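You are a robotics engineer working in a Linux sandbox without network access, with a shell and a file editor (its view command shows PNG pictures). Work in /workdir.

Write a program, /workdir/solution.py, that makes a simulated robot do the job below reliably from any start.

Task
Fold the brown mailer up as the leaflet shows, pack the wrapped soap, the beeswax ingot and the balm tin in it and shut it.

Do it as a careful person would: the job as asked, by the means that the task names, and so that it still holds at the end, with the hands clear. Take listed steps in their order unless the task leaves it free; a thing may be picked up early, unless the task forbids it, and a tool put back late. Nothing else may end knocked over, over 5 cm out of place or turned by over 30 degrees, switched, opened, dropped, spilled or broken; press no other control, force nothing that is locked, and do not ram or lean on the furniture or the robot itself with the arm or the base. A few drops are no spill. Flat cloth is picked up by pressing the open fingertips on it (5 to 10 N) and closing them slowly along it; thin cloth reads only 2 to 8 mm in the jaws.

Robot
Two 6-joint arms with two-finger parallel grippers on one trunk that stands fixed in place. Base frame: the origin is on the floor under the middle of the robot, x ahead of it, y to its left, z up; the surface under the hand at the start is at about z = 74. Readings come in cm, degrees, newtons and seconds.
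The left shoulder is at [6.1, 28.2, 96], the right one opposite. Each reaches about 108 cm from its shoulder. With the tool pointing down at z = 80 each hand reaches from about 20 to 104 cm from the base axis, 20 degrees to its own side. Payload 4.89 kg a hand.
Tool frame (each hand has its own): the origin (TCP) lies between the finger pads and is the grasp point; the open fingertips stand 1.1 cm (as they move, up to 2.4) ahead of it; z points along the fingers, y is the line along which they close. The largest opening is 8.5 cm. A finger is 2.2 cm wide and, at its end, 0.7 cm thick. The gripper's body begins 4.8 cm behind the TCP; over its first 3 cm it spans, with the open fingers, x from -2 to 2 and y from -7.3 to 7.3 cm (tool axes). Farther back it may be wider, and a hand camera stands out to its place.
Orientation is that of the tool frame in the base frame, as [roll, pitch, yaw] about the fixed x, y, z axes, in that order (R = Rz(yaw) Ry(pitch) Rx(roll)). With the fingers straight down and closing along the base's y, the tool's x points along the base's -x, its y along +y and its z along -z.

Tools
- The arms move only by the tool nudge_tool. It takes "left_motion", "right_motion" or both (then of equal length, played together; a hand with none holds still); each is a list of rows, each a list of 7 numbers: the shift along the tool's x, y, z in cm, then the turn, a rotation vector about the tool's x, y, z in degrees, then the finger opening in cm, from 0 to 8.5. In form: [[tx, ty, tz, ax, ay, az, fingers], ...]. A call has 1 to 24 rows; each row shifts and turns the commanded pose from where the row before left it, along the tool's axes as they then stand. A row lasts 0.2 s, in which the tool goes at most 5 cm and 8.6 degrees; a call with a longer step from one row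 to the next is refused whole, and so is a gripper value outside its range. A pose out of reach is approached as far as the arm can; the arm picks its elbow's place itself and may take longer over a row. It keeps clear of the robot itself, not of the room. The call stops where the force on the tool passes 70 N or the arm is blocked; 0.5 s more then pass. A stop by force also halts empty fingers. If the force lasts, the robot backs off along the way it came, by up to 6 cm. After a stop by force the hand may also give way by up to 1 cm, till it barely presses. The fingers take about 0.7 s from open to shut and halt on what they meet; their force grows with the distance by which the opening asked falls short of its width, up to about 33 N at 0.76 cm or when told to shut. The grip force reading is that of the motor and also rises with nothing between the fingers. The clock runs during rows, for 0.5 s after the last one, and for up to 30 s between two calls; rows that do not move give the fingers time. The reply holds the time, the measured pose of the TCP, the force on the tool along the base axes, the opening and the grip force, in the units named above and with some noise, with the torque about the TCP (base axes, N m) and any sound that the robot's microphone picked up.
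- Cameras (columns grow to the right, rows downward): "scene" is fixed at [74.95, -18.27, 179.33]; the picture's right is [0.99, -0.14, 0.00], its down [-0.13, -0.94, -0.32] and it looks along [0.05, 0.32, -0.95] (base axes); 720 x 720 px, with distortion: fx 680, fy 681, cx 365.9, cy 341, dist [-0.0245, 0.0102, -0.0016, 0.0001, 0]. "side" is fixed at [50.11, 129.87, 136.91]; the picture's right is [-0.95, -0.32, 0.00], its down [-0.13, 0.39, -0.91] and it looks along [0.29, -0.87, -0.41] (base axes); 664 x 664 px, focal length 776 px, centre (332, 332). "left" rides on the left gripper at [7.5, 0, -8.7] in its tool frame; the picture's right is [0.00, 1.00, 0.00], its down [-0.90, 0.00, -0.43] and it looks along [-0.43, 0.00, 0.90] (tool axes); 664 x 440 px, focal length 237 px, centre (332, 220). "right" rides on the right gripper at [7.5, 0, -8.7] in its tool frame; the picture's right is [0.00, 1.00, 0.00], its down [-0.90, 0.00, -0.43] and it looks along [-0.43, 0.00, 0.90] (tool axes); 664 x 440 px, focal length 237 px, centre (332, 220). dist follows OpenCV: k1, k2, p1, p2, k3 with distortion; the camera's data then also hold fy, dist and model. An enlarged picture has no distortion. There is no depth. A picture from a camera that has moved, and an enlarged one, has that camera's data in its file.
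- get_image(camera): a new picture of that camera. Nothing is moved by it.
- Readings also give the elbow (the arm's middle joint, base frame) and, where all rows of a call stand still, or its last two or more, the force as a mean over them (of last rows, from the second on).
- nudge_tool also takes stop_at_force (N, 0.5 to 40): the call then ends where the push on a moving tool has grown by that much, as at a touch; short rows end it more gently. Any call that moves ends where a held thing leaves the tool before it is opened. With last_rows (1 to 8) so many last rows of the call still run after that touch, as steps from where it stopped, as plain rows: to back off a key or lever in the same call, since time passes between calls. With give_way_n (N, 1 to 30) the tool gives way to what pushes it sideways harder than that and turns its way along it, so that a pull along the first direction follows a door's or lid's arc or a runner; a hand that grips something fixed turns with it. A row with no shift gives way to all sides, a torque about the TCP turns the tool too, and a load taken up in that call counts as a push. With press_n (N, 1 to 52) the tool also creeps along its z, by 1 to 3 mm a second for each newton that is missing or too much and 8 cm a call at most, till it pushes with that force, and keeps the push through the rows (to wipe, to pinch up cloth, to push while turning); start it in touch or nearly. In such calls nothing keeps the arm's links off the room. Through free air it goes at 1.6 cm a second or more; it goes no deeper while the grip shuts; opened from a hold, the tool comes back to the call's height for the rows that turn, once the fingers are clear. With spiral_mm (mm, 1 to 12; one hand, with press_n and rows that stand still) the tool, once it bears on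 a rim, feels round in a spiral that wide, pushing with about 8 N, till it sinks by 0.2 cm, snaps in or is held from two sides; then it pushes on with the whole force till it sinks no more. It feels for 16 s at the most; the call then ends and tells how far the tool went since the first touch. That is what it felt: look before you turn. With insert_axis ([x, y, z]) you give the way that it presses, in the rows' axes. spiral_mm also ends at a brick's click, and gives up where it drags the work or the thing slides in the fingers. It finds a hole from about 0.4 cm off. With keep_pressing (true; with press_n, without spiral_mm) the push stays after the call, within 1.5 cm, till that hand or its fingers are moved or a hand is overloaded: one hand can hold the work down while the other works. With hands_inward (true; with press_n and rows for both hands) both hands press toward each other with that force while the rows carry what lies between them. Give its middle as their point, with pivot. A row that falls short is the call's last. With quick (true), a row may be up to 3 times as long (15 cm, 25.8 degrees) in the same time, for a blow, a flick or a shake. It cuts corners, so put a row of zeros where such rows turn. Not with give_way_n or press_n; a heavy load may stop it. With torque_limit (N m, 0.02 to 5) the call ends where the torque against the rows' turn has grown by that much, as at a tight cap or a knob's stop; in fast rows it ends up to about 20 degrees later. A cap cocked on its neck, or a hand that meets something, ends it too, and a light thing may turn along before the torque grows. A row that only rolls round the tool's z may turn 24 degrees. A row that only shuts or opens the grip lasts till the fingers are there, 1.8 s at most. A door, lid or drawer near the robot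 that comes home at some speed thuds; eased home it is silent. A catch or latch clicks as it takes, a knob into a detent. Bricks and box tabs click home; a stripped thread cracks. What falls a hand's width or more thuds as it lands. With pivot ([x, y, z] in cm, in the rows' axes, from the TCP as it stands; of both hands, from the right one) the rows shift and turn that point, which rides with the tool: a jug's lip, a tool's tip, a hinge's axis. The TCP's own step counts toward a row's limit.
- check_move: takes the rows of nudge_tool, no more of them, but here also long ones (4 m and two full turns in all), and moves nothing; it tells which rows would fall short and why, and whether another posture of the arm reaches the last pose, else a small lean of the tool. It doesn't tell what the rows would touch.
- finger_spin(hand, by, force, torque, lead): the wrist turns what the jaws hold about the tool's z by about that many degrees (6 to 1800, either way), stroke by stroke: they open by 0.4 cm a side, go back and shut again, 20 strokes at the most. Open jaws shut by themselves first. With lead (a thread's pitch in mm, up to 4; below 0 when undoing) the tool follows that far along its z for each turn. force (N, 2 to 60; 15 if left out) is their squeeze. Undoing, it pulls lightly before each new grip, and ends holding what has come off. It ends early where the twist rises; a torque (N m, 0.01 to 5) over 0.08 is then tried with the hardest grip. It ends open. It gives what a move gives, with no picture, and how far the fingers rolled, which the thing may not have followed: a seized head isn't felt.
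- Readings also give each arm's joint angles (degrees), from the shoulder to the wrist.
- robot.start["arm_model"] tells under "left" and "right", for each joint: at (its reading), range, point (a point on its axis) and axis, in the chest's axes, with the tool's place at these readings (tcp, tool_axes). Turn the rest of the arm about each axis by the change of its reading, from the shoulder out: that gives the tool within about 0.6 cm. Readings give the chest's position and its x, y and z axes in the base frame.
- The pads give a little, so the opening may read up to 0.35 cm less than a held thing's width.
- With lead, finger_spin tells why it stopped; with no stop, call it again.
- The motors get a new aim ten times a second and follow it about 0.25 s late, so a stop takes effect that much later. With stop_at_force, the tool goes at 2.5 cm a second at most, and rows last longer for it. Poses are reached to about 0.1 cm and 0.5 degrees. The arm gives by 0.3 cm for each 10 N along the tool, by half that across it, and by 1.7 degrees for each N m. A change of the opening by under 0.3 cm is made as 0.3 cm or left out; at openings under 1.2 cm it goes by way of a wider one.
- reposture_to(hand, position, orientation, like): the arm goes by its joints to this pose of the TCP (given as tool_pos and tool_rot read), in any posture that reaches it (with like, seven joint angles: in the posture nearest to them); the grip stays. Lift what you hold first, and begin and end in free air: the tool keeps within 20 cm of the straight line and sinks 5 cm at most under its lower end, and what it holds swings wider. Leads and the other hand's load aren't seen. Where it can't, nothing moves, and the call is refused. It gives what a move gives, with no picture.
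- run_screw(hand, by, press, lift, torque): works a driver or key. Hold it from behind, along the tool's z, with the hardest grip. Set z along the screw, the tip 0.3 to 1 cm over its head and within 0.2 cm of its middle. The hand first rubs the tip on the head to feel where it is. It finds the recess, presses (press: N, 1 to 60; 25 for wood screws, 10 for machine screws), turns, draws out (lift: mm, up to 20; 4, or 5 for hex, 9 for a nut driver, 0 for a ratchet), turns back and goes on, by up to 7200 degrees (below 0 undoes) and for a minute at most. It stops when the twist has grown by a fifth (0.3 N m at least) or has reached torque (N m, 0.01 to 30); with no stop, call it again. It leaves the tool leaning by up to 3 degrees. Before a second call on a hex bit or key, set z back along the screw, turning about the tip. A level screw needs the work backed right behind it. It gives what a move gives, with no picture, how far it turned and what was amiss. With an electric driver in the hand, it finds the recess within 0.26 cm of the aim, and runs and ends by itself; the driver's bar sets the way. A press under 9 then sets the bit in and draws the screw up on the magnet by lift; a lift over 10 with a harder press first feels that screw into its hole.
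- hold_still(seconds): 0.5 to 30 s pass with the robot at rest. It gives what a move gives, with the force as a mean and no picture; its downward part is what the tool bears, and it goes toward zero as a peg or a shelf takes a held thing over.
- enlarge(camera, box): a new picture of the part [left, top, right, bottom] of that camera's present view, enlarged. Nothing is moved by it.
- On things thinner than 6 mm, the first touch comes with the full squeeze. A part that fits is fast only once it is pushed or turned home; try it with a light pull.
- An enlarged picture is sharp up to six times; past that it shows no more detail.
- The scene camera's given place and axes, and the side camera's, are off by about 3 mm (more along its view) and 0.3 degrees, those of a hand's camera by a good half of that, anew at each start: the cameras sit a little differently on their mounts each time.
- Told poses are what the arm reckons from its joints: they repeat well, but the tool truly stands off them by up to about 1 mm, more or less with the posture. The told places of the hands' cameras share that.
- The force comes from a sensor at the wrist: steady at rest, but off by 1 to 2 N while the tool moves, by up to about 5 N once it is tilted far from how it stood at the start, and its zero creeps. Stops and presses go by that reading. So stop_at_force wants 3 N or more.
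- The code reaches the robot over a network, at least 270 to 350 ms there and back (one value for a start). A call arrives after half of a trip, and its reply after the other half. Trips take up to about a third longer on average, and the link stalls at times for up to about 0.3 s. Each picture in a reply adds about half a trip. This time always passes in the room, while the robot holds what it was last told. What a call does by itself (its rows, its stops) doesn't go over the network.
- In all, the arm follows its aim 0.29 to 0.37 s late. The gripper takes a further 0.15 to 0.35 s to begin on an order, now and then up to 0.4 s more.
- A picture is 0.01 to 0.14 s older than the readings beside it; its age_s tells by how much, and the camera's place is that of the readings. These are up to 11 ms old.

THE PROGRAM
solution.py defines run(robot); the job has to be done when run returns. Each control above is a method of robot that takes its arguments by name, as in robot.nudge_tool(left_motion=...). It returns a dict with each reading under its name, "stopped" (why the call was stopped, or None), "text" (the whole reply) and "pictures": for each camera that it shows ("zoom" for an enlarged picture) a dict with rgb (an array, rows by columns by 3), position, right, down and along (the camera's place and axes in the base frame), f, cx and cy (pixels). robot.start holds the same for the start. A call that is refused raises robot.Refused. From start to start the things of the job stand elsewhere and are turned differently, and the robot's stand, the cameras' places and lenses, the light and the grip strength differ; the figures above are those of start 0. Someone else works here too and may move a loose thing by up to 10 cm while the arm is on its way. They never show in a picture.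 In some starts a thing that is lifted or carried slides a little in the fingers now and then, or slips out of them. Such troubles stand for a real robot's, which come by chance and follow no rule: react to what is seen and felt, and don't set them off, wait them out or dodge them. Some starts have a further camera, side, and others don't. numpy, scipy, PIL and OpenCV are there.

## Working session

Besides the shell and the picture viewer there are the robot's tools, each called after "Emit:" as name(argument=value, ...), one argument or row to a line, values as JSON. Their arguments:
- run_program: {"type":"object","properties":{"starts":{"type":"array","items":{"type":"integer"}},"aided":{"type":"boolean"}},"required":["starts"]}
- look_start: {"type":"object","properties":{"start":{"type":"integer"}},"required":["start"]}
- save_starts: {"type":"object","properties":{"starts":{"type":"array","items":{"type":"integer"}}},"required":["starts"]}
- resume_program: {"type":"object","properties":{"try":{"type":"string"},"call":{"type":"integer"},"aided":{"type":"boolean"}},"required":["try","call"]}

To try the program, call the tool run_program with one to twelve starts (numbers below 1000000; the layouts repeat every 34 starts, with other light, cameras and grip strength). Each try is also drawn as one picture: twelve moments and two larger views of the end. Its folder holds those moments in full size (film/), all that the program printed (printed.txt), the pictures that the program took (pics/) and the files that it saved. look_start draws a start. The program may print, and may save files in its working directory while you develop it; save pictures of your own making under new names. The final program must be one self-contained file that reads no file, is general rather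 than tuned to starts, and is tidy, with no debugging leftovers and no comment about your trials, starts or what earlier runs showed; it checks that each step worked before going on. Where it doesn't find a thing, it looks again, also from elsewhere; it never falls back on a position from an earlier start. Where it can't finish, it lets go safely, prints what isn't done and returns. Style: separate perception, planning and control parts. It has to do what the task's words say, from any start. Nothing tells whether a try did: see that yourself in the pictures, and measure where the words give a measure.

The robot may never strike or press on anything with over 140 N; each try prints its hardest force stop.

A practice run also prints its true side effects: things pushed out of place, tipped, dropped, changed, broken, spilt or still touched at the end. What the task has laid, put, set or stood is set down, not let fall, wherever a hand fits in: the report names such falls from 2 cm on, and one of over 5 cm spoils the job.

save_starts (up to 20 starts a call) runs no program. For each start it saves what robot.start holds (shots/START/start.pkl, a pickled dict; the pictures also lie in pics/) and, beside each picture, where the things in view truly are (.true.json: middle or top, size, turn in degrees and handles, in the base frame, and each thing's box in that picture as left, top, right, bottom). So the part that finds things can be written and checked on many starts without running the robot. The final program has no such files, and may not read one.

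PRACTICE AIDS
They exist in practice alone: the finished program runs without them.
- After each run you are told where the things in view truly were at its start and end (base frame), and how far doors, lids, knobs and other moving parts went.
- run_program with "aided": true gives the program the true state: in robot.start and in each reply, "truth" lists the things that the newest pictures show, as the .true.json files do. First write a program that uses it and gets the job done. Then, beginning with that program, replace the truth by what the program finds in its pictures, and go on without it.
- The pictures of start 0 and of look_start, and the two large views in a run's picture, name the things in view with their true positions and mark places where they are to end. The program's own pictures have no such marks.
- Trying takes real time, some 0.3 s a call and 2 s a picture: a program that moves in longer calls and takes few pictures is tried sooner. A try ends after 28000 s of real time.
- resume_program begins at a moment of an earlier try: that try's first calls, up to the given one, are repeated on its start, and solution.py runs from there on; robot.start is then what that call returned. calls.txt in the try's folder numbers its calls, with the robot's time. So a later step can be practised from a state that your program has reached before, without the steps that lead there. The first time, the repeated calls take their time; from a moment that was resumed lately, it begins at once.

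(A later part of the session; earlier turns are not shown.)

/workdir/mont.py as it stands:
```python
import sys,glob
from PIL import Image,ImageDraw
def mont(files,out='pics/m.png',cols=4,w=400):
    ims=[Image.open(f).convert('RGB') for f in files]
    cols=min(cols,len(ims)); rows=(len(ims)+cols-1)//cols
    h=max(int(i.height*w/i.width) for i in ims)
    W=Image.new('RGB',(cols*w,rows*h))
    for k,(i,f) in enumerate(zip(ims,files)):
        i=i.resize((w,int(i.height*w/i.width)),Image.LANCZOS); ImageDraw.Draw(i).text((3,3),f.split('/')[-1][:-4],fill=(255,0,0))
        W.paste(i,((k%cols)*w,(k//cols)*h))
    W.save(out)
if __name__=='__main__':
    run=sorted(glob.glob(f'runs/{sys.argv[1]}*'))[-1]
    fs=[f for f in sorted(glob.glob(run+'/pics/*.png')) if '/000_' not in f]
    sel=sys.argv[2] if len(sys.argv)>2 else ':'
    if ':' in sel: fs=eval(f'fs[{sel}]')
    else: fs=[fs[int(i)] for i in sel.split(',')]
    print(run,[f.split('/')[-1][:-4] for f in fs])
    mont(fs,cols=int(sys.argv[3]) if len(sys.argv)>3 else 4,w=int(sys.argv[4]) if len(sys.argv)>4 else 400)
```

```bash
cd /workdir; ./lg 033 +1 235 | sed 's/LOOK [a-z]* //; s/ L[fb]ear=[-0-9.]*//g; s/stopped in row.*measured one/SLIP/' | head -70; python3 mont.py 033 2,4,6,8 4 440
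```

```text
/workdir/runs/033_start33
[1] resume ([61.4, 22.3, 74.1], -91.0, 0) Rtop=58.9 Rinner=10.1 Router=90.3 Rbear=90.0 Rfear=90.0
[2] push 72 t=241.4 | l [-9.43 0.06 7.19] F[-0.1 0.2 12.5] g5.6/0 p-30 | r [8.74 0.31 7.29] F[2. 0.5 2.4] g8.51/0 p33
[3] ([61.4, 22.3, 74.1], -91.0, 0) Rtop=66.6 Rinner=12.6 Router=90.3 Rbear=89.9 Rfear=90.0
[4] ([61.4, 22.3, 74.1], -91.0, 0) Rtop=66.6 Rinner=12.6 Router=90.3 Rbear=89.8 Rfear=90.0
[5] push 80 t=243.9 | l [-9.43 0.06 7.19] F[-0.2 -0. 12.6] g5.6/0 p-30 | r [8.6 0.3 6.77] F[1.2 0.5 3. ] g8.57/0 p34
[6] ([61.4, 22.3, 74.1], -91.0, 0) Rtop=69.4 Rinner=16.9 Router=90.1 Rbear=89.7 Rfear=90.0
[7] push 88 t=245.9 | l [-9.43 0.05 7.19] F[-0.7 0.2 11.9] g5.6/0 p-30 | r [8.49 0.25 6.17] F[ 0.8 -0.8 6.9] g8.57/1 p34
[8] ([61.4, 22.3, 74.1], -91.0, 0) Rtop=71.3 Rinner=21.2 Router=89.8 Rfear=90.0 Rbear=89.6
[9] push 96 t=247.8 | l [-9.39 0.03 7.22] F[ 0.4 -0.9 13.9] g5.6/0 p-30 | r [8.64 0.19 5.45] F[1.2 0.7 3. ] g8.57/0 p35
[10] ([61.4, 22.3, 74.1], -91.0, 0) Rtop=72.7 Rinner=29.3 Router=89.5 Rfear=89.6 Rbear=89.6
[11] push 104 t=249.8 | l [-9.39 0.03 7.23] F[ 0.7 -0.7 14.1] g5.6/0 p-30 | r [8.74 0.18 5.13] F[0.3 0.6 2.5] g8.51/0 p35
[12] ([61.4, 22.3, 74.1], -91.0, 0) Rtop=73.4 Rinner=32.9 Router=89.4 Rfear=89.6 Rbear=89.6
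[13] push 112 t=251.8 | l [-9.39 0.03 7.23] F[ 0.3 -0.7 14.7] g5.6/0 p-30 | r [8.67 0.18 4.7 ] F[0.1 0.5 2.5] g7.56/1 p36
[14] ([61.4, 22.3, 74.1], -91.0, 0) Rtop=74.2 Rinner=40.5 Router=89.3 Rfear=89.6 Rbear=89.5
[15] push 120 t=254.4 | l [-9.4 0.03 7.23] F[ 0.3 -0.9 14.3] g5.6/0 p-30 | r [8.54 0.11 4.36] F[-0.3 1.3 2.7] g6.69/0 p37
[16] ([61.4, 22.3, 74.1], -91.0, 0) Rtop=75.0 Rinner=45.9 Router=89.1 Rfear=89.6 Rbear=89.5
[17] push 130 t=256.6 | l [-9.4 0.04 7.23] F[ 0.7 -0.5 14.4] g5.6/0 p-30 | r [8.4 0.01 3.92] F[-0.3 -0.5 2.4] g5.52/0 p38
[18] ([61.4, 22.3, 74.1], -91.0, 0) Rinner=54.0 Rtop=75.5 Router=88.9 Rfear=89.5 Rbear=89.5
[19] ([61.4, 22.3, 74.1], -91.0, 0) Rinner=54.0 Rtop=75.5 Router=88.9 Rfear=89.5 Rbear=89.5
runs/033_start33 ['125_side', '128_zoom', '132_zoom', '136_zoom']
```

View /workdir/pics/m.png

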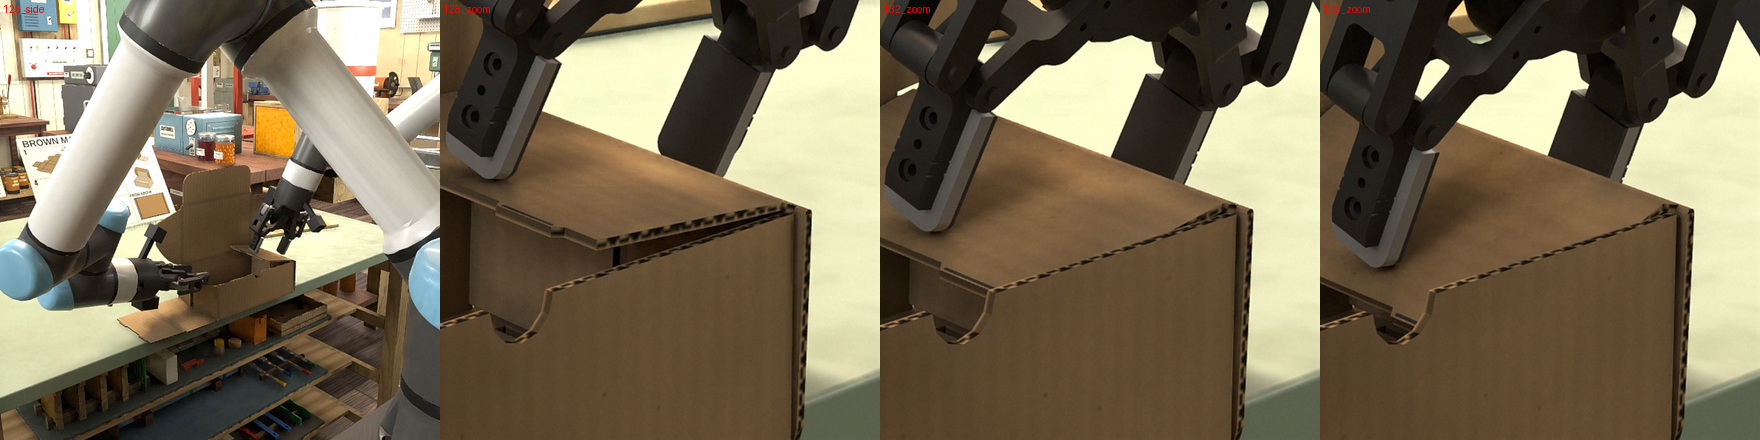

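```bash
cd /workdir; ls; ls src; ls runs | tail -8; cat mk; cat src/a_geom.py
```

```text
clr.py
dev
geo.py
kin.py
lay.py
layouts.json
lg
mk
mont.py
ortho.py
pics
runs
shots
solution.py
src
start0
a_geom.py
b_ctrl.py
e10.py
e11.py
e12.py
e13.py
e14.py
e15.py
e16.py
e17.py
e18.py
e19.py
e20.py
e8.py
e9.py
x_dev.py
y_steps.py
z_run.py
026_start33
027_start33
028_start33
029_start33
030_start33
031_start33
032_start33
033_start33
#!/bin/bash
cd /workdir/src; cat a_geom.py b_ctrl.py x_dev.py y_steps.py $1.py z_run.py > ../solution.py; cd ..; python3 -m py_compile solution.py && rm -rf __pycache__
import re
from collections import namedtuple

import cv2
import numpy as np
from scipy import ndimage, optimize
from scipy.spatial.transform import Rotation

# ============================================================================
# Geometry (cm, degrees)
# ============================================================================
# Box frame: origin on the table under the middle of the mailer's floor,
# u to the right, v toward the lid, z up.

U, V, UP = np.eye(3)
LEFT, RIGHT = -1, 1
HAND = {LEFT: "left", RIGHT: "right"}
SIDES = (LEFT, RIGHT)

Pose = namedtuple("Pose", "p R gap")


def sin(deg):
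    return np.sin(np.radians(deg))


def cos(deg):
    return np.cos(np.radians(deg))


def unit(vec):
    vec = np.asarray(vec, float)
    return vec / np.linalg.norm(vec)


def wrap(deg, period=360):
    return (deg + period / 2) % period - period / 2


def rot(axis, deg):
    x, y, z = unit(axis)
    K = np.array([[0, -z, y], [z, 0, -x], [-y, x, 0]])
    return np.eye(3) + sin(deg) * K + (1 - cos(deg)) * K @ K


def turn_between(R0, R1):
    """Rotation vector in degrees, in the axes of R0, that leads to R1."""
    return Rotation.from_matrix(R0.T @ R1).as_rotvec(degrees=True)


def blend(a, b, share):
    turn = Rotation.from_rotvec(share * turn_between(a.R, b.R), degrees=True).as_matrix()
    return Pose(a.p + share * (b.p - a.p), a.R @ turn, a.gap + share * (b.gap - a.gap))


def shifted(pose, by, gap=None):
    return Pose(pose.p + np.asarray(by, float), pose.R, pose.gap if gap is None else gap)


def sweep(start, end, step):
    return np.linspace(start, end, 1 + max(1, int(np.ceil(abs(end - start) / step))))


class Frame:
    """A place and a turn about the vertical."""

    def __init__(self, x, y, z, yaw):
        self.origin, self.yaw, self.R = np.array([x, y, z], float), yaw, rot(UP, yaw)

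    def to_world(self, points):
        return np.asarray(points, float) @ self.R.T + self.origin

    def to_local(self, points):
        return (np.asarray(points, float) - self.origin) @ self.R

    def pose(self, local):
        return Pose(self.to_world(local.p), self.R @ local.R, local.gap)

    def local_pose(self, pose):
        return Pose(self.to_local(pose.p), self.R.T @ pose.R, pose.gap)


def inside(polygon, points):
    """Which of the 2-D points lie in the polygon."""
    x, y = points[:, :1], points[:, 1:2]
    (x0, y0), (x1, y1) = polygon.T, np.roll(polygon, -1, 0).T
    crossing = ((y0 > y) != (y1 > y)) & (x < x0 + (y - y0) * (x1 - x0) / np.where(y1 == y0, 1, y1 - y0))
    return crossing.sum(1) % 2 == 1


def along_outline(corners, spacing, closed=True):
    corners = np.asarray(corners, float)
    ends = np.roll(corners, -1, 0) if closed else corners[1:]
    return np.vstack([np.linspace(a, b, 2 + int(np.linalg.norm(b - a) / spacing)) for a, b in zip(corners, ends)])


# ---------------------------------------------------------------- the mailer

CARD = 0.3
Panel = namedtuple("Panel", "parent hinge axis outline")


def _both_halves(right_half):
    return list(right_half) + [(-u, v) for u, v in reversed(right_half)]


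def _mailer_panels():
    notch = [(1.05, -13.1), (0.9, -12.55), (0.5, -12.15)]
    ear = [(10, 6.6), (15.4, 6.6), (15.75, 6.95), (15.75, 11.3), (13.3, 12.8), (10, 12.9)]
    wing = [(9.2, 13.4), (10.4, 13.65), (11.6, 14.25), (12.7, 15.3), (13.9, 16.9), (14.95, 18.5),
            (14.95, 22.8), (9.2, 24.9)]
    inner = [(17.81, -6.1), (24.23, -5.75), (24.23, 5.75), (17.81, 6.1)]
    table = {
        "floor": (None, (0, 0), U, _both_halves([(10.32, -6.4), (10.32, 6.4)])),
        "front": ("floor", (0, -6.4), -U, _both_halves([(10, -6.4), (10, -13.1)] + notch)),
        "back": ("floor", (0, 6.4), U, _both_halves([(10, 6.4), (10, 13.2)])),
        "lid": ("back", (0, 13.2), U, _both_halves([(9.2, 13.2), (9.2, 25.64)])),
        "flap": ("lid", (0, 25.64), U, _both_halves([(8.7, 25.64), (8.7, 30.1), (8.2, 31.3), (7.0, 31.8)])),
    }
    for s in SIDES:
        for name, parent, hinge_u, outline in (
                ("front ear", "front", 10, [(u, -v) for u, v in ear]),
                ("back ear", "back", 10, ear),
                ("outer", "floor", 10.32, [(10.32, -6.45), (17.13, -6.45), (17.13, 6.45), (10.32, 6.45)]),
                ("top", ("outer", s), 17.13, [(17.13, -6.1), (17.81, -6.1), (17.81, 6.1), (17.13, 6.1)]),
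                ("inner", ("top", s), 17.81, inner),
                ("wing", "lid", 9.2, wing)):
            table[name, s] = (parent, (s * hinge_u, 0), -s * V, [(s * u, v) for u, v in outline])
    return {name: Panel(parent, np.array([*hinge, CARD / 2]), axis, np.array(outline, float))
            for name, (parent, hinge, axis, outline) in table.items()}


PANELS = _mailer_panels()


def panel_motion(name, angles):
    """(R, t) that carries points of the flat blank to where the folded panel has them."""
    panel = PANELS[name]
    if panel.parent is None:
        return np.eye(3), np.zeros(3)
    R, t = panel_motion(panel.parent, angles)
    fold = rot(panel.axis, angles.get(name, 0))
    return R @ fold, t + R @ (panel.hinge - fold @ panel.hinge)


def panel_point(name, angles, u, v, z=CARD / 2):
    R, t = panel_motion(name, angles)
    return R @ [u, v, z] + t


# --------------------------------------------------------------- the gripper

OPEN = 8.5
PAD_HALF_WIDTH, PAD_THICKNESS, PAD_LENGTH = 1.1, 0.6, 3.7


def tip_reach(gap):
    """How far the fingertips stand ahead of the TCP; they swing forward as they close."""
    return np.sqrt(5.749 ** 2 - (gap / 2 - 0.57) ** 2) - 3.3


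def finger_points(gap):
    """Points on the edges of both pads, in tool axes, from midway between the fingertips."""
    edges = [np.linspace((x, s * y, 0), (x, s * y, -PAD_LENGTH), 38)
             for s in SIDES for x in (-PAD_HALF_WIDTH, PAD_HALF_WIDTH) for y in (gap / 2, gap / 2 + PAD_THICKNESS)]
    return np.vstack(edges)


def leaning(azimuth=0, tilt=0, closing=-U):
    """Tool axes, in the box frame, of a hand whose wrist leans by tilt toward the azimuth (0 is +u).

    The fingers close as nearly along `closing` as they can: -U puts the camera on the -v side,
    -V on the +u side and V on the -u side.
    """
    z = -np.array([sin(tilt) * cos(azimuth), sin(tilt) * sin(azimuth), cos(tilt)])
    y = unit(closing - z * (closing @ z))
    return np.column_stack([np.cross(y, z), y, z])


def tip_at(point, R, gap=0.0):
    return Pose(np.asarray(point, float) - R[:, 2] * tip_reach(gap), R, gap)


def tip_of(pose):
    return pose.p + pose.R[:, 2] * tip_reach(pose.gap)


def standing_at(u, v, z, R, gap=0.0):
    """Pose with the fingertips over (u, v) and their lowest corner at height z."""
    return tip_at([u, v, z - (finger_points(gap) @ R[2]).min()], R, gap)


def against(name, angles, u, v, R, gap=0.0, clear=0.0, face=-1):
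    """Pose whose fingers touch a panel's outer (face -1) or inner (+1) side, the tips by its point (u, v)."""
    Rp, t = panel_motion(name, angles)
    points = finger_points(gap) @ (Rp.T @ R).T + [u, v, 0]
    over = points[inside(PANELS[name].outline, points), 2]
    height = -over.max() - clear if face < 0 else CARD - over.min() + clear
    return tip_at(Rp @ [u, v, height] + t, R, gap)


def from_side(side, azimuth, tilt):
    """Tool axes of a hand that leans out to its own side, and toward +v by the azimuth; its camera is in front."""
    return leaning(90 - side * (90 - azimuth), tilt, -np.array([cos(azimuth), side * sin(azimuth), 0]))
```

```bash
cd /workdir; cat src/b_ctrl.py src/x_dev.py src/y_steps.py src/z_run.py
```

```text
# ============================================================================
# Control
# ============================================================================

class Failure(Exception):
    """A step could not be done."""


class Arms:
    """Moves both hands through absolute poses, keeping account of what was commanded."""

    MAX_ROWS = 24
    TOUCH, GRIP_EMPTY = "as much as was asked", "held thing left the tool"

    def __init__(self, robot):
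        self.robot, self.reading = robot, robot.start
        self.commanded = {s: self.measured(s)._replace(gap=float(np.clip(self.gap(s), 0, OPEN))) for s in SIDES}

    def gap(self, side):
        return self.reading[HAND[side] + "_finger_gap"]

    def force(self, side):
        return np.array(self.reading[HAND[side] + "_contact_force"])

    def measured(self, side):
        R = Rotation.from_euler("xyz", self.reading[HAND[side] + "_tool_rot"], degrees=True).as_matrix()
        return Pose(np.array(self.reading[HAND[side] + "_tool_pos"], float), R, self.gap(side))

    def move(self, paths, speed=4.5, turn=8.0, **options):
        """Play the paths ({side: poses}) together. True if a touch that was asked for ended them."""
        steps = self._steps(paths, speed, turn)
        while steps:
            stopped = self._play(steps[:self.MAX_ROWS], options)
            if not stopped:
                steps = steps[self.MAX_ROWS:]
            elif self.TOUCH in stopped:
                return True
            elif self.GRIP_EMPTY in stopped:
                # Fingers that were pressed apart on the card spring together as they lift: go on from here.
                row = int(re.search(r"row (\d+)", stopped).group(1))
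                rest = steps[min(row, len(steps)) - 1:]
                steps = self._steps({s: [step[s] for step in rest] for s in paths}, speed, turn)
            else:
                raise Failure("the arm was stopped: " + stopped)
        return False

    def _steps(self, paths, speed, turn):
        steps, now = [], {s: self.commanded[s] for s in paths}
        for i in range(max(map(len, paths.values()))):
            goal = {s: path[min(i, len(path) - 1)] for s, path in paths.items()}
            need = max(max(np.linalg.norm(goal[s].p - now[s].p) / speed,
                           np.linalg.norm(turn_between(now[s].R, goal[s].R)) / turn) for s in paths)
            count = max(1, int(np.ceil(need - 1e-6)))
            steps += [{s: blend(now[s], goal[s], k / count) for s in paths} for k in range(1, count + 1)]
            now = goal
        return steps

    def _play(self, steps, options):
        tracks = {s: [self.commanded[s]] + [step[s] for step in steps] for s in steps[0]}
        rows = {HAND[s] + "_motion": [[*map(float, a.R.T @ (b.p - a.p)), *map(float, turn_between(a.R, b.R)),
                                       float(np.clip(b.gap, 0, OPEN))] for a, b in zip(track, track[1:])]
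                for s, track in tracks.items()}
        self.reading = self.robot.nudge_tool(**rows, **options)
        stopped = self.reading["stopped"]
        for s, track in tracks.items():
            if not stopped:
                self.commanded[s] = track[-1]
            elif self.TOUCH in stopped:
                self.commanded[s] = self._nearest(track, self.measured(s).p)
            else:
                self.commanded[s] = self.measured(s)._replace(gap=track[0].gap)
        if "out of reach" in self.reading["text"]:
            raise Failure("a pose was out of reach")
        return stopped

    @staticmethod
    def _nearest(track, point):
        options = []
        for a, b in zip(track, track[1:]):
            step = b.p - a.p
            options.append(blend(a, b, np.clip((point - a.p) @ step / (step @ step + 1e-12), 0, 1)))
        return min(options, key=lambda pose: np.linalg.norm(pose.p - point))


# ---- development only ----
import time
np.set_printoptions(precision=2, suppress=True, linewidth=200)
_LOG=open('log.txt','w')
def log(*a): print(*a,file=_LOG,flush=True)
TRUE={'front wall':'front','back wall':'back','lid':'lid','tuck flap':'flap'}
for _s in SIDES:
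    for _k,_n in (('front ear','front ear'),('back ear','back ear'),('outer wall','outer'),('wall top','top'),('inner wall','inner'),('lid wing','wing')): TRUE[HAND[_s]+' '+_k]=(_n,_s)
def short(k): return k if isinstance(k,str) else 'LR'[k[1]>0]+k[0].replace('front ','f').replace('back ','b')
class Spy:
    """wraps the robot: logs calls, gathers truth"""
    def __init__(s,r):
        s._r=r; s.start=r.start; s.Refused=r.Refused; s.n=0; s.T={}; s.fresh={}; s.note(r.start); s.tag=''; s.job=None; s.cams={}
    def note(s,r):
        if r.get('truth'):
            s.fresh={t['name']:t for t in r['truth']}; s.T.update(s.fresh)
    def angles(s,src=None):
        return {TRUE[k[13:]]:t['now'] for k,t in (src or s.fresh).items() if k[13:] in TRUE and 'now' in t}
    def __getattr__(s,name):
        def call(**kw):
            r=getattr(s._r,name)(**kw); s.n+=1; s.note(r)
            o=f'[{s.n}] {s.tag}'; s.tag=''
            if name in ('get_image','enlarge'):
                m=s.fresh.get('brown mailer')
                o+=f" LOOK {kw['camera']} {m and (m['centre'],m['yaw'],m['tilt'])} "+' '.join(f'{short(k)}={v}' for k,v in s.angles().items() if abs(v)>0.6) if r.get('truth') else f" LOOK {kw['camera']}"
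            elif name in ('nudge_tool','hold_still'):
                st=r['stopped'] or ''
                o+=f" t={r['clock']} {'TOUCH' if 'as much as was asked' in st else st}"
                f=getattr(s.job,'frame',None) or Frame(0,0,0,0)
                for h in ('left','right'):
                    F=np.array(r[h+'_contact_force'])
                    if h+'_motion' in kw or np.linalg.norm(F)>4:
                        R=Rotation.from_euler('xyz',r[h+'_tool_rot'],degrees=True).as_matrix(); g=r[h+'_finger_gap']
                        o+=f" | {h[0]} {f.to_local(tip_of(Pose(np.array(r[h+'_tool_pos']),R,g)))} F{np.round(F@f.R,1)} g{g}/{r[h+'_gripper_force']:.0f} p{r[h+'_joint angles'][0]:.0f}"
                ex=[l for l in r['text'].split('\n') if not l.startswith(('left_','right_','clock','chest','stopped')) and 'joints allow' not in l]
                if ex and name=='nudge_tool': o+=' '+str(ex)
            else: o+=' '+name+' '+r['text'][:600]
            log(o)
            return r
        return call
    def true_frame(s):
        m=s.T['brown mailer']; ref={'':(0,0),' front wall':(0,-6.4),' back wall':(0,6.4),' left outer wall':(-10.32,0),' right outer wall':(10.32,0)}
        A=[];Q=[]
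        for k,v in ref.items():
            t=s.fresh.get('brown mailer'+k)
            if t: A.append(v); Q.append((t.get('pivot') or t['centre'])[:2])
        yaw=m['yaw']; c=complex(*m['centre'][:2])
        if len(A)>=3:
            A=np.array(A)@[1,1j]; Q=np.array(Q)@[1,1j]; y2=np.degrees(np.angle(((Q-Q.mean())*np.conj(A-A.mean())).sum()))
            yaw=yaw+np.clip(wrap(y2-yaw),-0.5,0.5); c=Q.mean()-np.exp(1j*np.radians(yaw))*A.mean()
        return Frame(c.real,c.imag,74.0,yaw)
    def zoom(s,cam,P,size,tag=''):
        if cam not in s.cams: s.cams[cam]=(s.start.get('pictures') or {}).get(cam) or s.get_image(camera=cam)['pictures'][cam]
        c=s.cams[cam]; d=np.asarray(P)-c['position']; z=d@c['along']
        x=c['f']*(d@c['right'])/z+c['cx']; y=c['f']*(d@c['down'])/z+c['cy']; r=c['f']*size/z/2
        H,W=c['rgb'].shape[:2]; x=np.clip(x,r,W-r); y=np.clip(y,r,H-r); s.tag=tag
        return s.enlarge(camera=cam,box=[int(x-r),int(y-r),int(x+r),int(y+r)])


STIFFNESS = 22.0  # N per cm that a hand is told to go into what it presses on
AHEAD = Frame(0, 0, 0, -90)


class Job:
    def __init__(self, robot):
        self.robot, self.arms = robot, Arms(robot)
        self.table, self.edge = 74.0, 57.0
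        self.angles = {}
        self.frame = None

    # -- moves in the box frame
    def go(self, paths, tag='', **options):
        self.robot.tag = tag
        return self.arms.move({s: [self.frame.pose(p) for p in path] for s, path in paths.items()}, **options)

    def at(self, side):
        return self.frame.local_pose(self.arms.commanded[side])

    def raised(self, pose, height):
        return shifted(pose, UP * max(0, height - tip_of(pose)[2]))

    def over(self, side, pose, height):
        """Path up to that height, across and down to the pose."""
        return [self.raised(self.at(side), height), self.raised(pose, height), pose]

    def hold(self, side, u, v, R, gap, height, force=25):
        spot = standing_at(u, v, CARD, R, gap)
        self.go({side: self.over(side, shifted(spot, UP * 1.2), height)}, 'to hold')
        self.go({side: [shifted(spot, -UP * force / STIFFNESS)]}, 'hold', speed=0.5)

    def look(self, tag=''):
        self.robot.tag = tag
        self.robot.get_image(camera='scene')
        self.frame = self.robot.true_frame()
        self.angles.update(self.robot.angles())

    def peek(self, tag='', at=(0, 0, 5), size=45, cam='side'):
        self.robot.zoom(cam, self.frame.to_world(at), size, tag)
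        self.angles.update(self.robot.angles())

    # -- steps
    def place(self, goal):
        f = self.frame
        way = 1 if wrap(f.yaw - goal.yaw) < -25 else -1
        R = leaning()
        notch = lambda s, clear, z: standing_at(s * (15.75 + PAD_THICKNESS + clear), s * way * (6.45 + PAD_HALF_WIDTH + clear), z, R)
        self.go({s: self.over(s, notch(s, 1.5, 2), 15) for s in SIDES}, 'to cage')
        self.go({s: [notch(s, 1.5, -0.25), notch(s, 1.5, -0.25), notch(s, 0.2, -0.25), notch(s, 0.2, -0.25)] for s in SIDES}, 'cage', speed=0.7)
        way_points = [Frame(*(f.origin + k * (goal.origin - f.origin)), f.yaw + k * wrap(goal.yaw - f.yaw)) for k in np.linspace(0, 1, 13)[1:]]
        self.robot.tag = 'carry'
        self.arms.move({s: [w.pose(notch(s, 0.2, -0.25)) for w in way_points + [goal]] for s in SIDES}, speed=1.0, turn=3)
        self.frame = goal
        self.go({s: [notch(s, 1.0, -0.1), notch(s, 1.0, 4), notch(s, 4, 14)] for s in SIDES}, 'uncage', speed=2.5)

    def wait(self, seconds):
        self.robot.hold_still(seconds=seconds)

    def back_wall(self, over=143):
        R = leaning(180, 50, -V)
        seesaw = lambda z: standing_at(3, -10.8, z, leaning(-30, 20))
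        under = lambda u, z: standing_at(u, 27.7, z, R)
        self.go({RIGHT: self.over(RIGHT, seesaw(1.2), 8), LEFT: self.over(LEFT, under(-12, 1.5), 8)}, 'to seesaw')
        self.go({RIGHT: [seesaw(-1.3)] * 2}, 'seesaw', speed=0.4)
        self.go({LEFT: [under(-7.0, 1.5)]}, 'under', speed=1.5)
        self.go({RIGHT: [seesaw(1)]}, 'let down', speed=0.4)
        self.hold(RIGHT, 2, 1, leaning(-45, 20), 0, 3)
        self.look('held')
        path = raising_back
        self.go({LEFT: [path(a) for a in [*sweep(4, 75, 6), *sweep(69, 25, 7)]]}, 'break back')
        self.hold(RIGHT, 20, 1.3, leaning(0, 15, -V), OPEN, 3, 35)
        self.look('held')
        self.go({LEFT: [path(a) for a in sweep(25, over, 4)]}, 'fold back')
        self.wait(7)
        self.peek('back over', (0, 0, 10), 50)
        self.go({LEFT: [path(a) for a in sweep(over, 76, 4)]}, 'ease')
        self.peek('back free', (0, 0, 10), 50)
        self.go({LEFT: [shifted(self.at(LEFT), (-14, 2, 0))], RIGHT: [self.raised(self.at(RIGHT), 8)]}, 'away')

    def front_wall(self, over=147):
        R = from_side(RIGHT, -50, 60)
        path = lambda a: against('front', {'front': a}, 2.8, np.interp(a, (0, 30), (-12.4, -11.6)), R)
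        start = path(-18)
        self.go({LEFT: [tip_at((-22, -2, 14), leaning(180, 30))],
                 RIGHT: [tip_at((18, -14, 10), leaning(-20, 35)), shifted(start, (0, -3.5, 7)), shifted(start, (0, -3.5, 0))]}, 'before front')
        self.hold(LEFT, -7.5, 1, leaning(180, 45), 0, 0, 28)
        self.go({RIGHT: [path(a) for a in sweep(-18, 45, 7)]}, 'break front')
        self.look('front broken')
        self.go({RIGHT: [path(a) for a in sweep(45, over, 7)]}, f'fold front {over}')
        self.wait(7)
        self.peek('front over')
        self.go({RIGHT: [path(a) for a in sweep(over, 75, 7)]}, 'ease')
        self.peek('front free')
        self.go({RIGHT: [shifted(self.at(RIGHT), (2, -3, 3)), shifted(self.at(RIGHT), (14, -3, 12))],
                 LEFT: [self.raised(self.at(LEFT), 3), tip_at((-20, -2, 12), leaning(180, 30))]})

    def hold_floor(self, side, u, v, force=35, height=12):
        self.hold(side, u, v, leaning(-90, 8), OPEN, height, force)

    def ear(self, s, ear, over=150):
        way, azimuths = (-1, (-35, -22, -10, 12)) if ear == 'front ear' else (1, (38, 8, -18, -28))
        walls = {'front': 83, 'back': 83}
        path = lambda a: against((ear, s), {**walls, (ear, s): a}, s * 14.3, way * 9.6,
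                                 from_side(s, np.interp(a, (-15, 25, 70, 150), azimuths), 59))
        first = self.angles.get((ear, s), 0) - 14
        start = path(first)
        self.go({s: [shifted(start, (s * 7, way * 1, 3)), shifted(start, (s * 3, way * 0.5, 0.5)), start]}, f'to {ear}')
        self.go({s: [path(a) for a in sweep(first, over, 10)]}, 'fold ear')
        self.wait(6)
        self.peek('ear over', (s * 8, 0, 4), 30)
        self.go({s: [path(a) for a in sweep(over, 70, 12)] + [shifted(path(70), (s * 8, 0, 3))]}, 'ease')
        self.peek('ear free', (s * 8, 0, 4), 30)

    def ears(self, s):
        self.go({s: [self.raised(self.at(s), 10), tip_at((s * 24, -9, 10), from_side(s, -20, 40))]}, 'out')
        self.hold_floor(-s, -s * 2, 0)
        self.look('held')
        self.ear(s, 'front ear')
        self.ear(s, 'back ear')
        self.go({-s: [self.raised(self.at(-s), 12)]}, 'lift')

    def side_wall(self, s):
        edge = self.frame.to_local([self.edge, self.frame.to_world([s * 23, 0, 0])[1], 74])[1]
        v0 = edge - 0.3 - (finger_points(0) @ from_side(s, -20, 60)[1]).max()
        path = lambda a: lifting(s, a, v0)
        start = path(-4)
        self.go({s: self.over(s, shifted(start, (s * 3.5, -0.5, 0)), 6) + [start]}, 'under strip')
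        self.go({s: [path(a) for a in sweep(-4, 90, 6)]}, 'lift strip')
        self.peek('strip up', (s * 8, 0, 6), 30)
        self.go({s: [path(a) for a in sweep(90, 42, 8)] + [shifted(path(42), (s * 3, 0, 0))]}, 'ease strip')
        self.look('strip free')

    def roll_over(self, s, first):
        self.go({s: [shifted(rolling(s, -60), (s * 2, 0, 0))] + [rolling(s, b) for b in sweep(-60, 63, 5)]}, 'roll')
        if first:
            self.go({-s: [self.raised(self.at(-s), 10), tip_at((-s * 16, -4, 12), leaning(180, 30), OPEN),
                          shifted(on_ears(-s, 10, OPEN), (-s * 6, -2, 0)), on_ears(-s, 9, OPEN), on_ears(-s, 7.8, OPEN)]}, 'holder to ears')
            self.look()
            self.go({-s: [on_ears(-s, z, g) for z, g in ((6.9, 8.5), (6.6, 7.5), (6.25, 6.5), (5.95, 5.6))]}, 'press', speed=0.15)
        else:
            self.go({-s: [self.raised(self.at(-s), 10), tip_at((-s * 18, -4, 13), leaning(-90, 10), 5)]}, 'holder away')
        self.look()
        self.go({s: [rolling(s, b) for b in sweep(63, 150, 4)]}, 'roll in')
        self.peek('', (s * 8, 0, 4), 24)
        self.go({s: [on_wall(s, 2.0, 2.2, offset=-0.6)] * 3 + [on_wall(s, 2.2, 1.2)._replace(gap=0)] * 4}, 'squeeze')
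        self.peek('', (s * 8, 0, 4), 24)
        for _ in range(3):
            if self.arms.gap(s) < 1.1:
                break
            self.go({s: [on_wall(s, 2.2, 1.2, t)._replace(gap=0) for t in (0, 4, 8, 4, 0, -4, -8, -4, 0)]}, 'rock')
            self.peek('', (s * 8, 0, 4), 24)
        self.go({s: [on_wall(s, 1.7, 1.0, t)._replace(gap=0) for t in sweep(0, -22, 3)]}, 'pry')
        self.peek('', (s * 8, 0, 4), 24)
        self.go({s: [self.at(s)._replace(gap=3.4)] * 3 + [on_wall(s, 2.5, 4), on_wall(s, 8.5, 4)]}, 'loose')
        self.go({s: [on_wall(s, 8.5, 0)] * 2}, 'above')
        self.peek('', (s * 8, 0, 4), 24)
        self.go({s: [on_wall(s, 5.4, 0, offset=-0.3)]}, 'seat', speed=0.3, stop_at_force=28)
        self.peek('', (s * 8, 0, 4), 24)
        self.go({s: [on_wall(s, 10, 0), tip_at((s * 20, -4, 14), leaning(-90, 10))],
                 -s: [shifted(self.at(-s), (0, 0, 2)), shifted(self.at(-s), (-s * 8, 0, 4))]}, 'away')
        self.peek('', (s * 8, 0, 4), 24)


def lifting(s, a, v0):
    return against(('inner', s), {('outer', s): a}, s * np.interp(a, (5, 25), (23.0, 22.6)), v0 + np.interp(a, (13, 30), (0, 0.6)),
                   from_side(s, np.interp(a, (25, 80), (-20, -12)), np.interp(a, (25, 84), (60, 28))))


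def rolling(s, b):
    """Open hand whose inner finger has turned the inner wall by b while the other comes down outside."""
    angles = {('outer', s): np.interp(b, (-70, -10, 20, 90, 135), (26, 86, 96, 96, 90)), ('top', s): np.clip(b, 0, 90), ('inner', s): max(b - 90, 0)}
    finger = panel_point(('inner', s), angles, s * np.interp(b, (90, 150), (22.6, 23.0)), 0, -0.33)
    tilt = np.interp(b, (-60, 0, 60, 100, 140), (50, 25, 18, 12, 0))
    R = rot(U, 15) @ from_side(s, 0, tilt)
    outward = -s * R[:, 1]
    outside = np.interp(b, (90, 110, 140), (13.5, 12.5, 10.5))
    gap = np.clip((outside - s * finger[0] - 0.33) / cos(tilt), 0, OPEN) if b > 90 else np.interp(b, (-25, 0), (0, OPEN))
    return tip_at(finger + outward * (0.33 + gap / 2), R, gap)


def diagonal(s):
    return leaning(0, 0, rot(UP, s * 45) @ -U)


def raising_back(a):
    azimuth, tilt = np.interp(a, (90, 120), (180, 130)), np.interp(a, (90, 120), (50, 25))
    u, v = np.interp(a, (120, 134), (-7, -1)), np.interp(a, (120, 134), (27.7, 18))
    return against('flap' if v > 25.64 else 'lid', {'back': a, 'lid': np.interp(v, (16, 27), (2, 8))}, u, v,
                   leaning(azimuth, tilt, rot(UP, azimuth) @ V))


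def on_ears(s, z, gap):
    """Hand that lies across both ears of a side, its fingers' lower edges at height z over them."""
    R = leaning(90 - s * 94, 78, rot(UP, -s * 4) @ (s * V))
    return tip_at(np.array([s * 10.4, 0, z]) + R[:, 2] * 0.8 + R[:, 0] * PAD_HALF_WIDTH, R, gap)


def on_wall(s, z, gap, tilt=0, offset=0.0):
    """Hand astride a side wall, its fingertips at height z before it is tilted about the middle of its pads."""
    upright, R = (rot(U, 15) @ from_side(s, 0, t) for t in (0, tilt))
    return tip_at([s * (9.98 + offset), 0, z] + (R - upright)[:, 2] * PAD_LENGTH / 2, R, gap)
def run(robot):
    import traceback
    spy=Spy(robot); j=Job(spy); spy.job=j
    try: main(j)
    except Failure as e:
        log('FAIL',e,j.arms.reading['text']); print('FAIL',e); spy.get_image(camera='scene'); spy.get_image(camera='side')
    except Exception as e:
        log(traceback.format_exc()); print('CRASH',repr(e))
```

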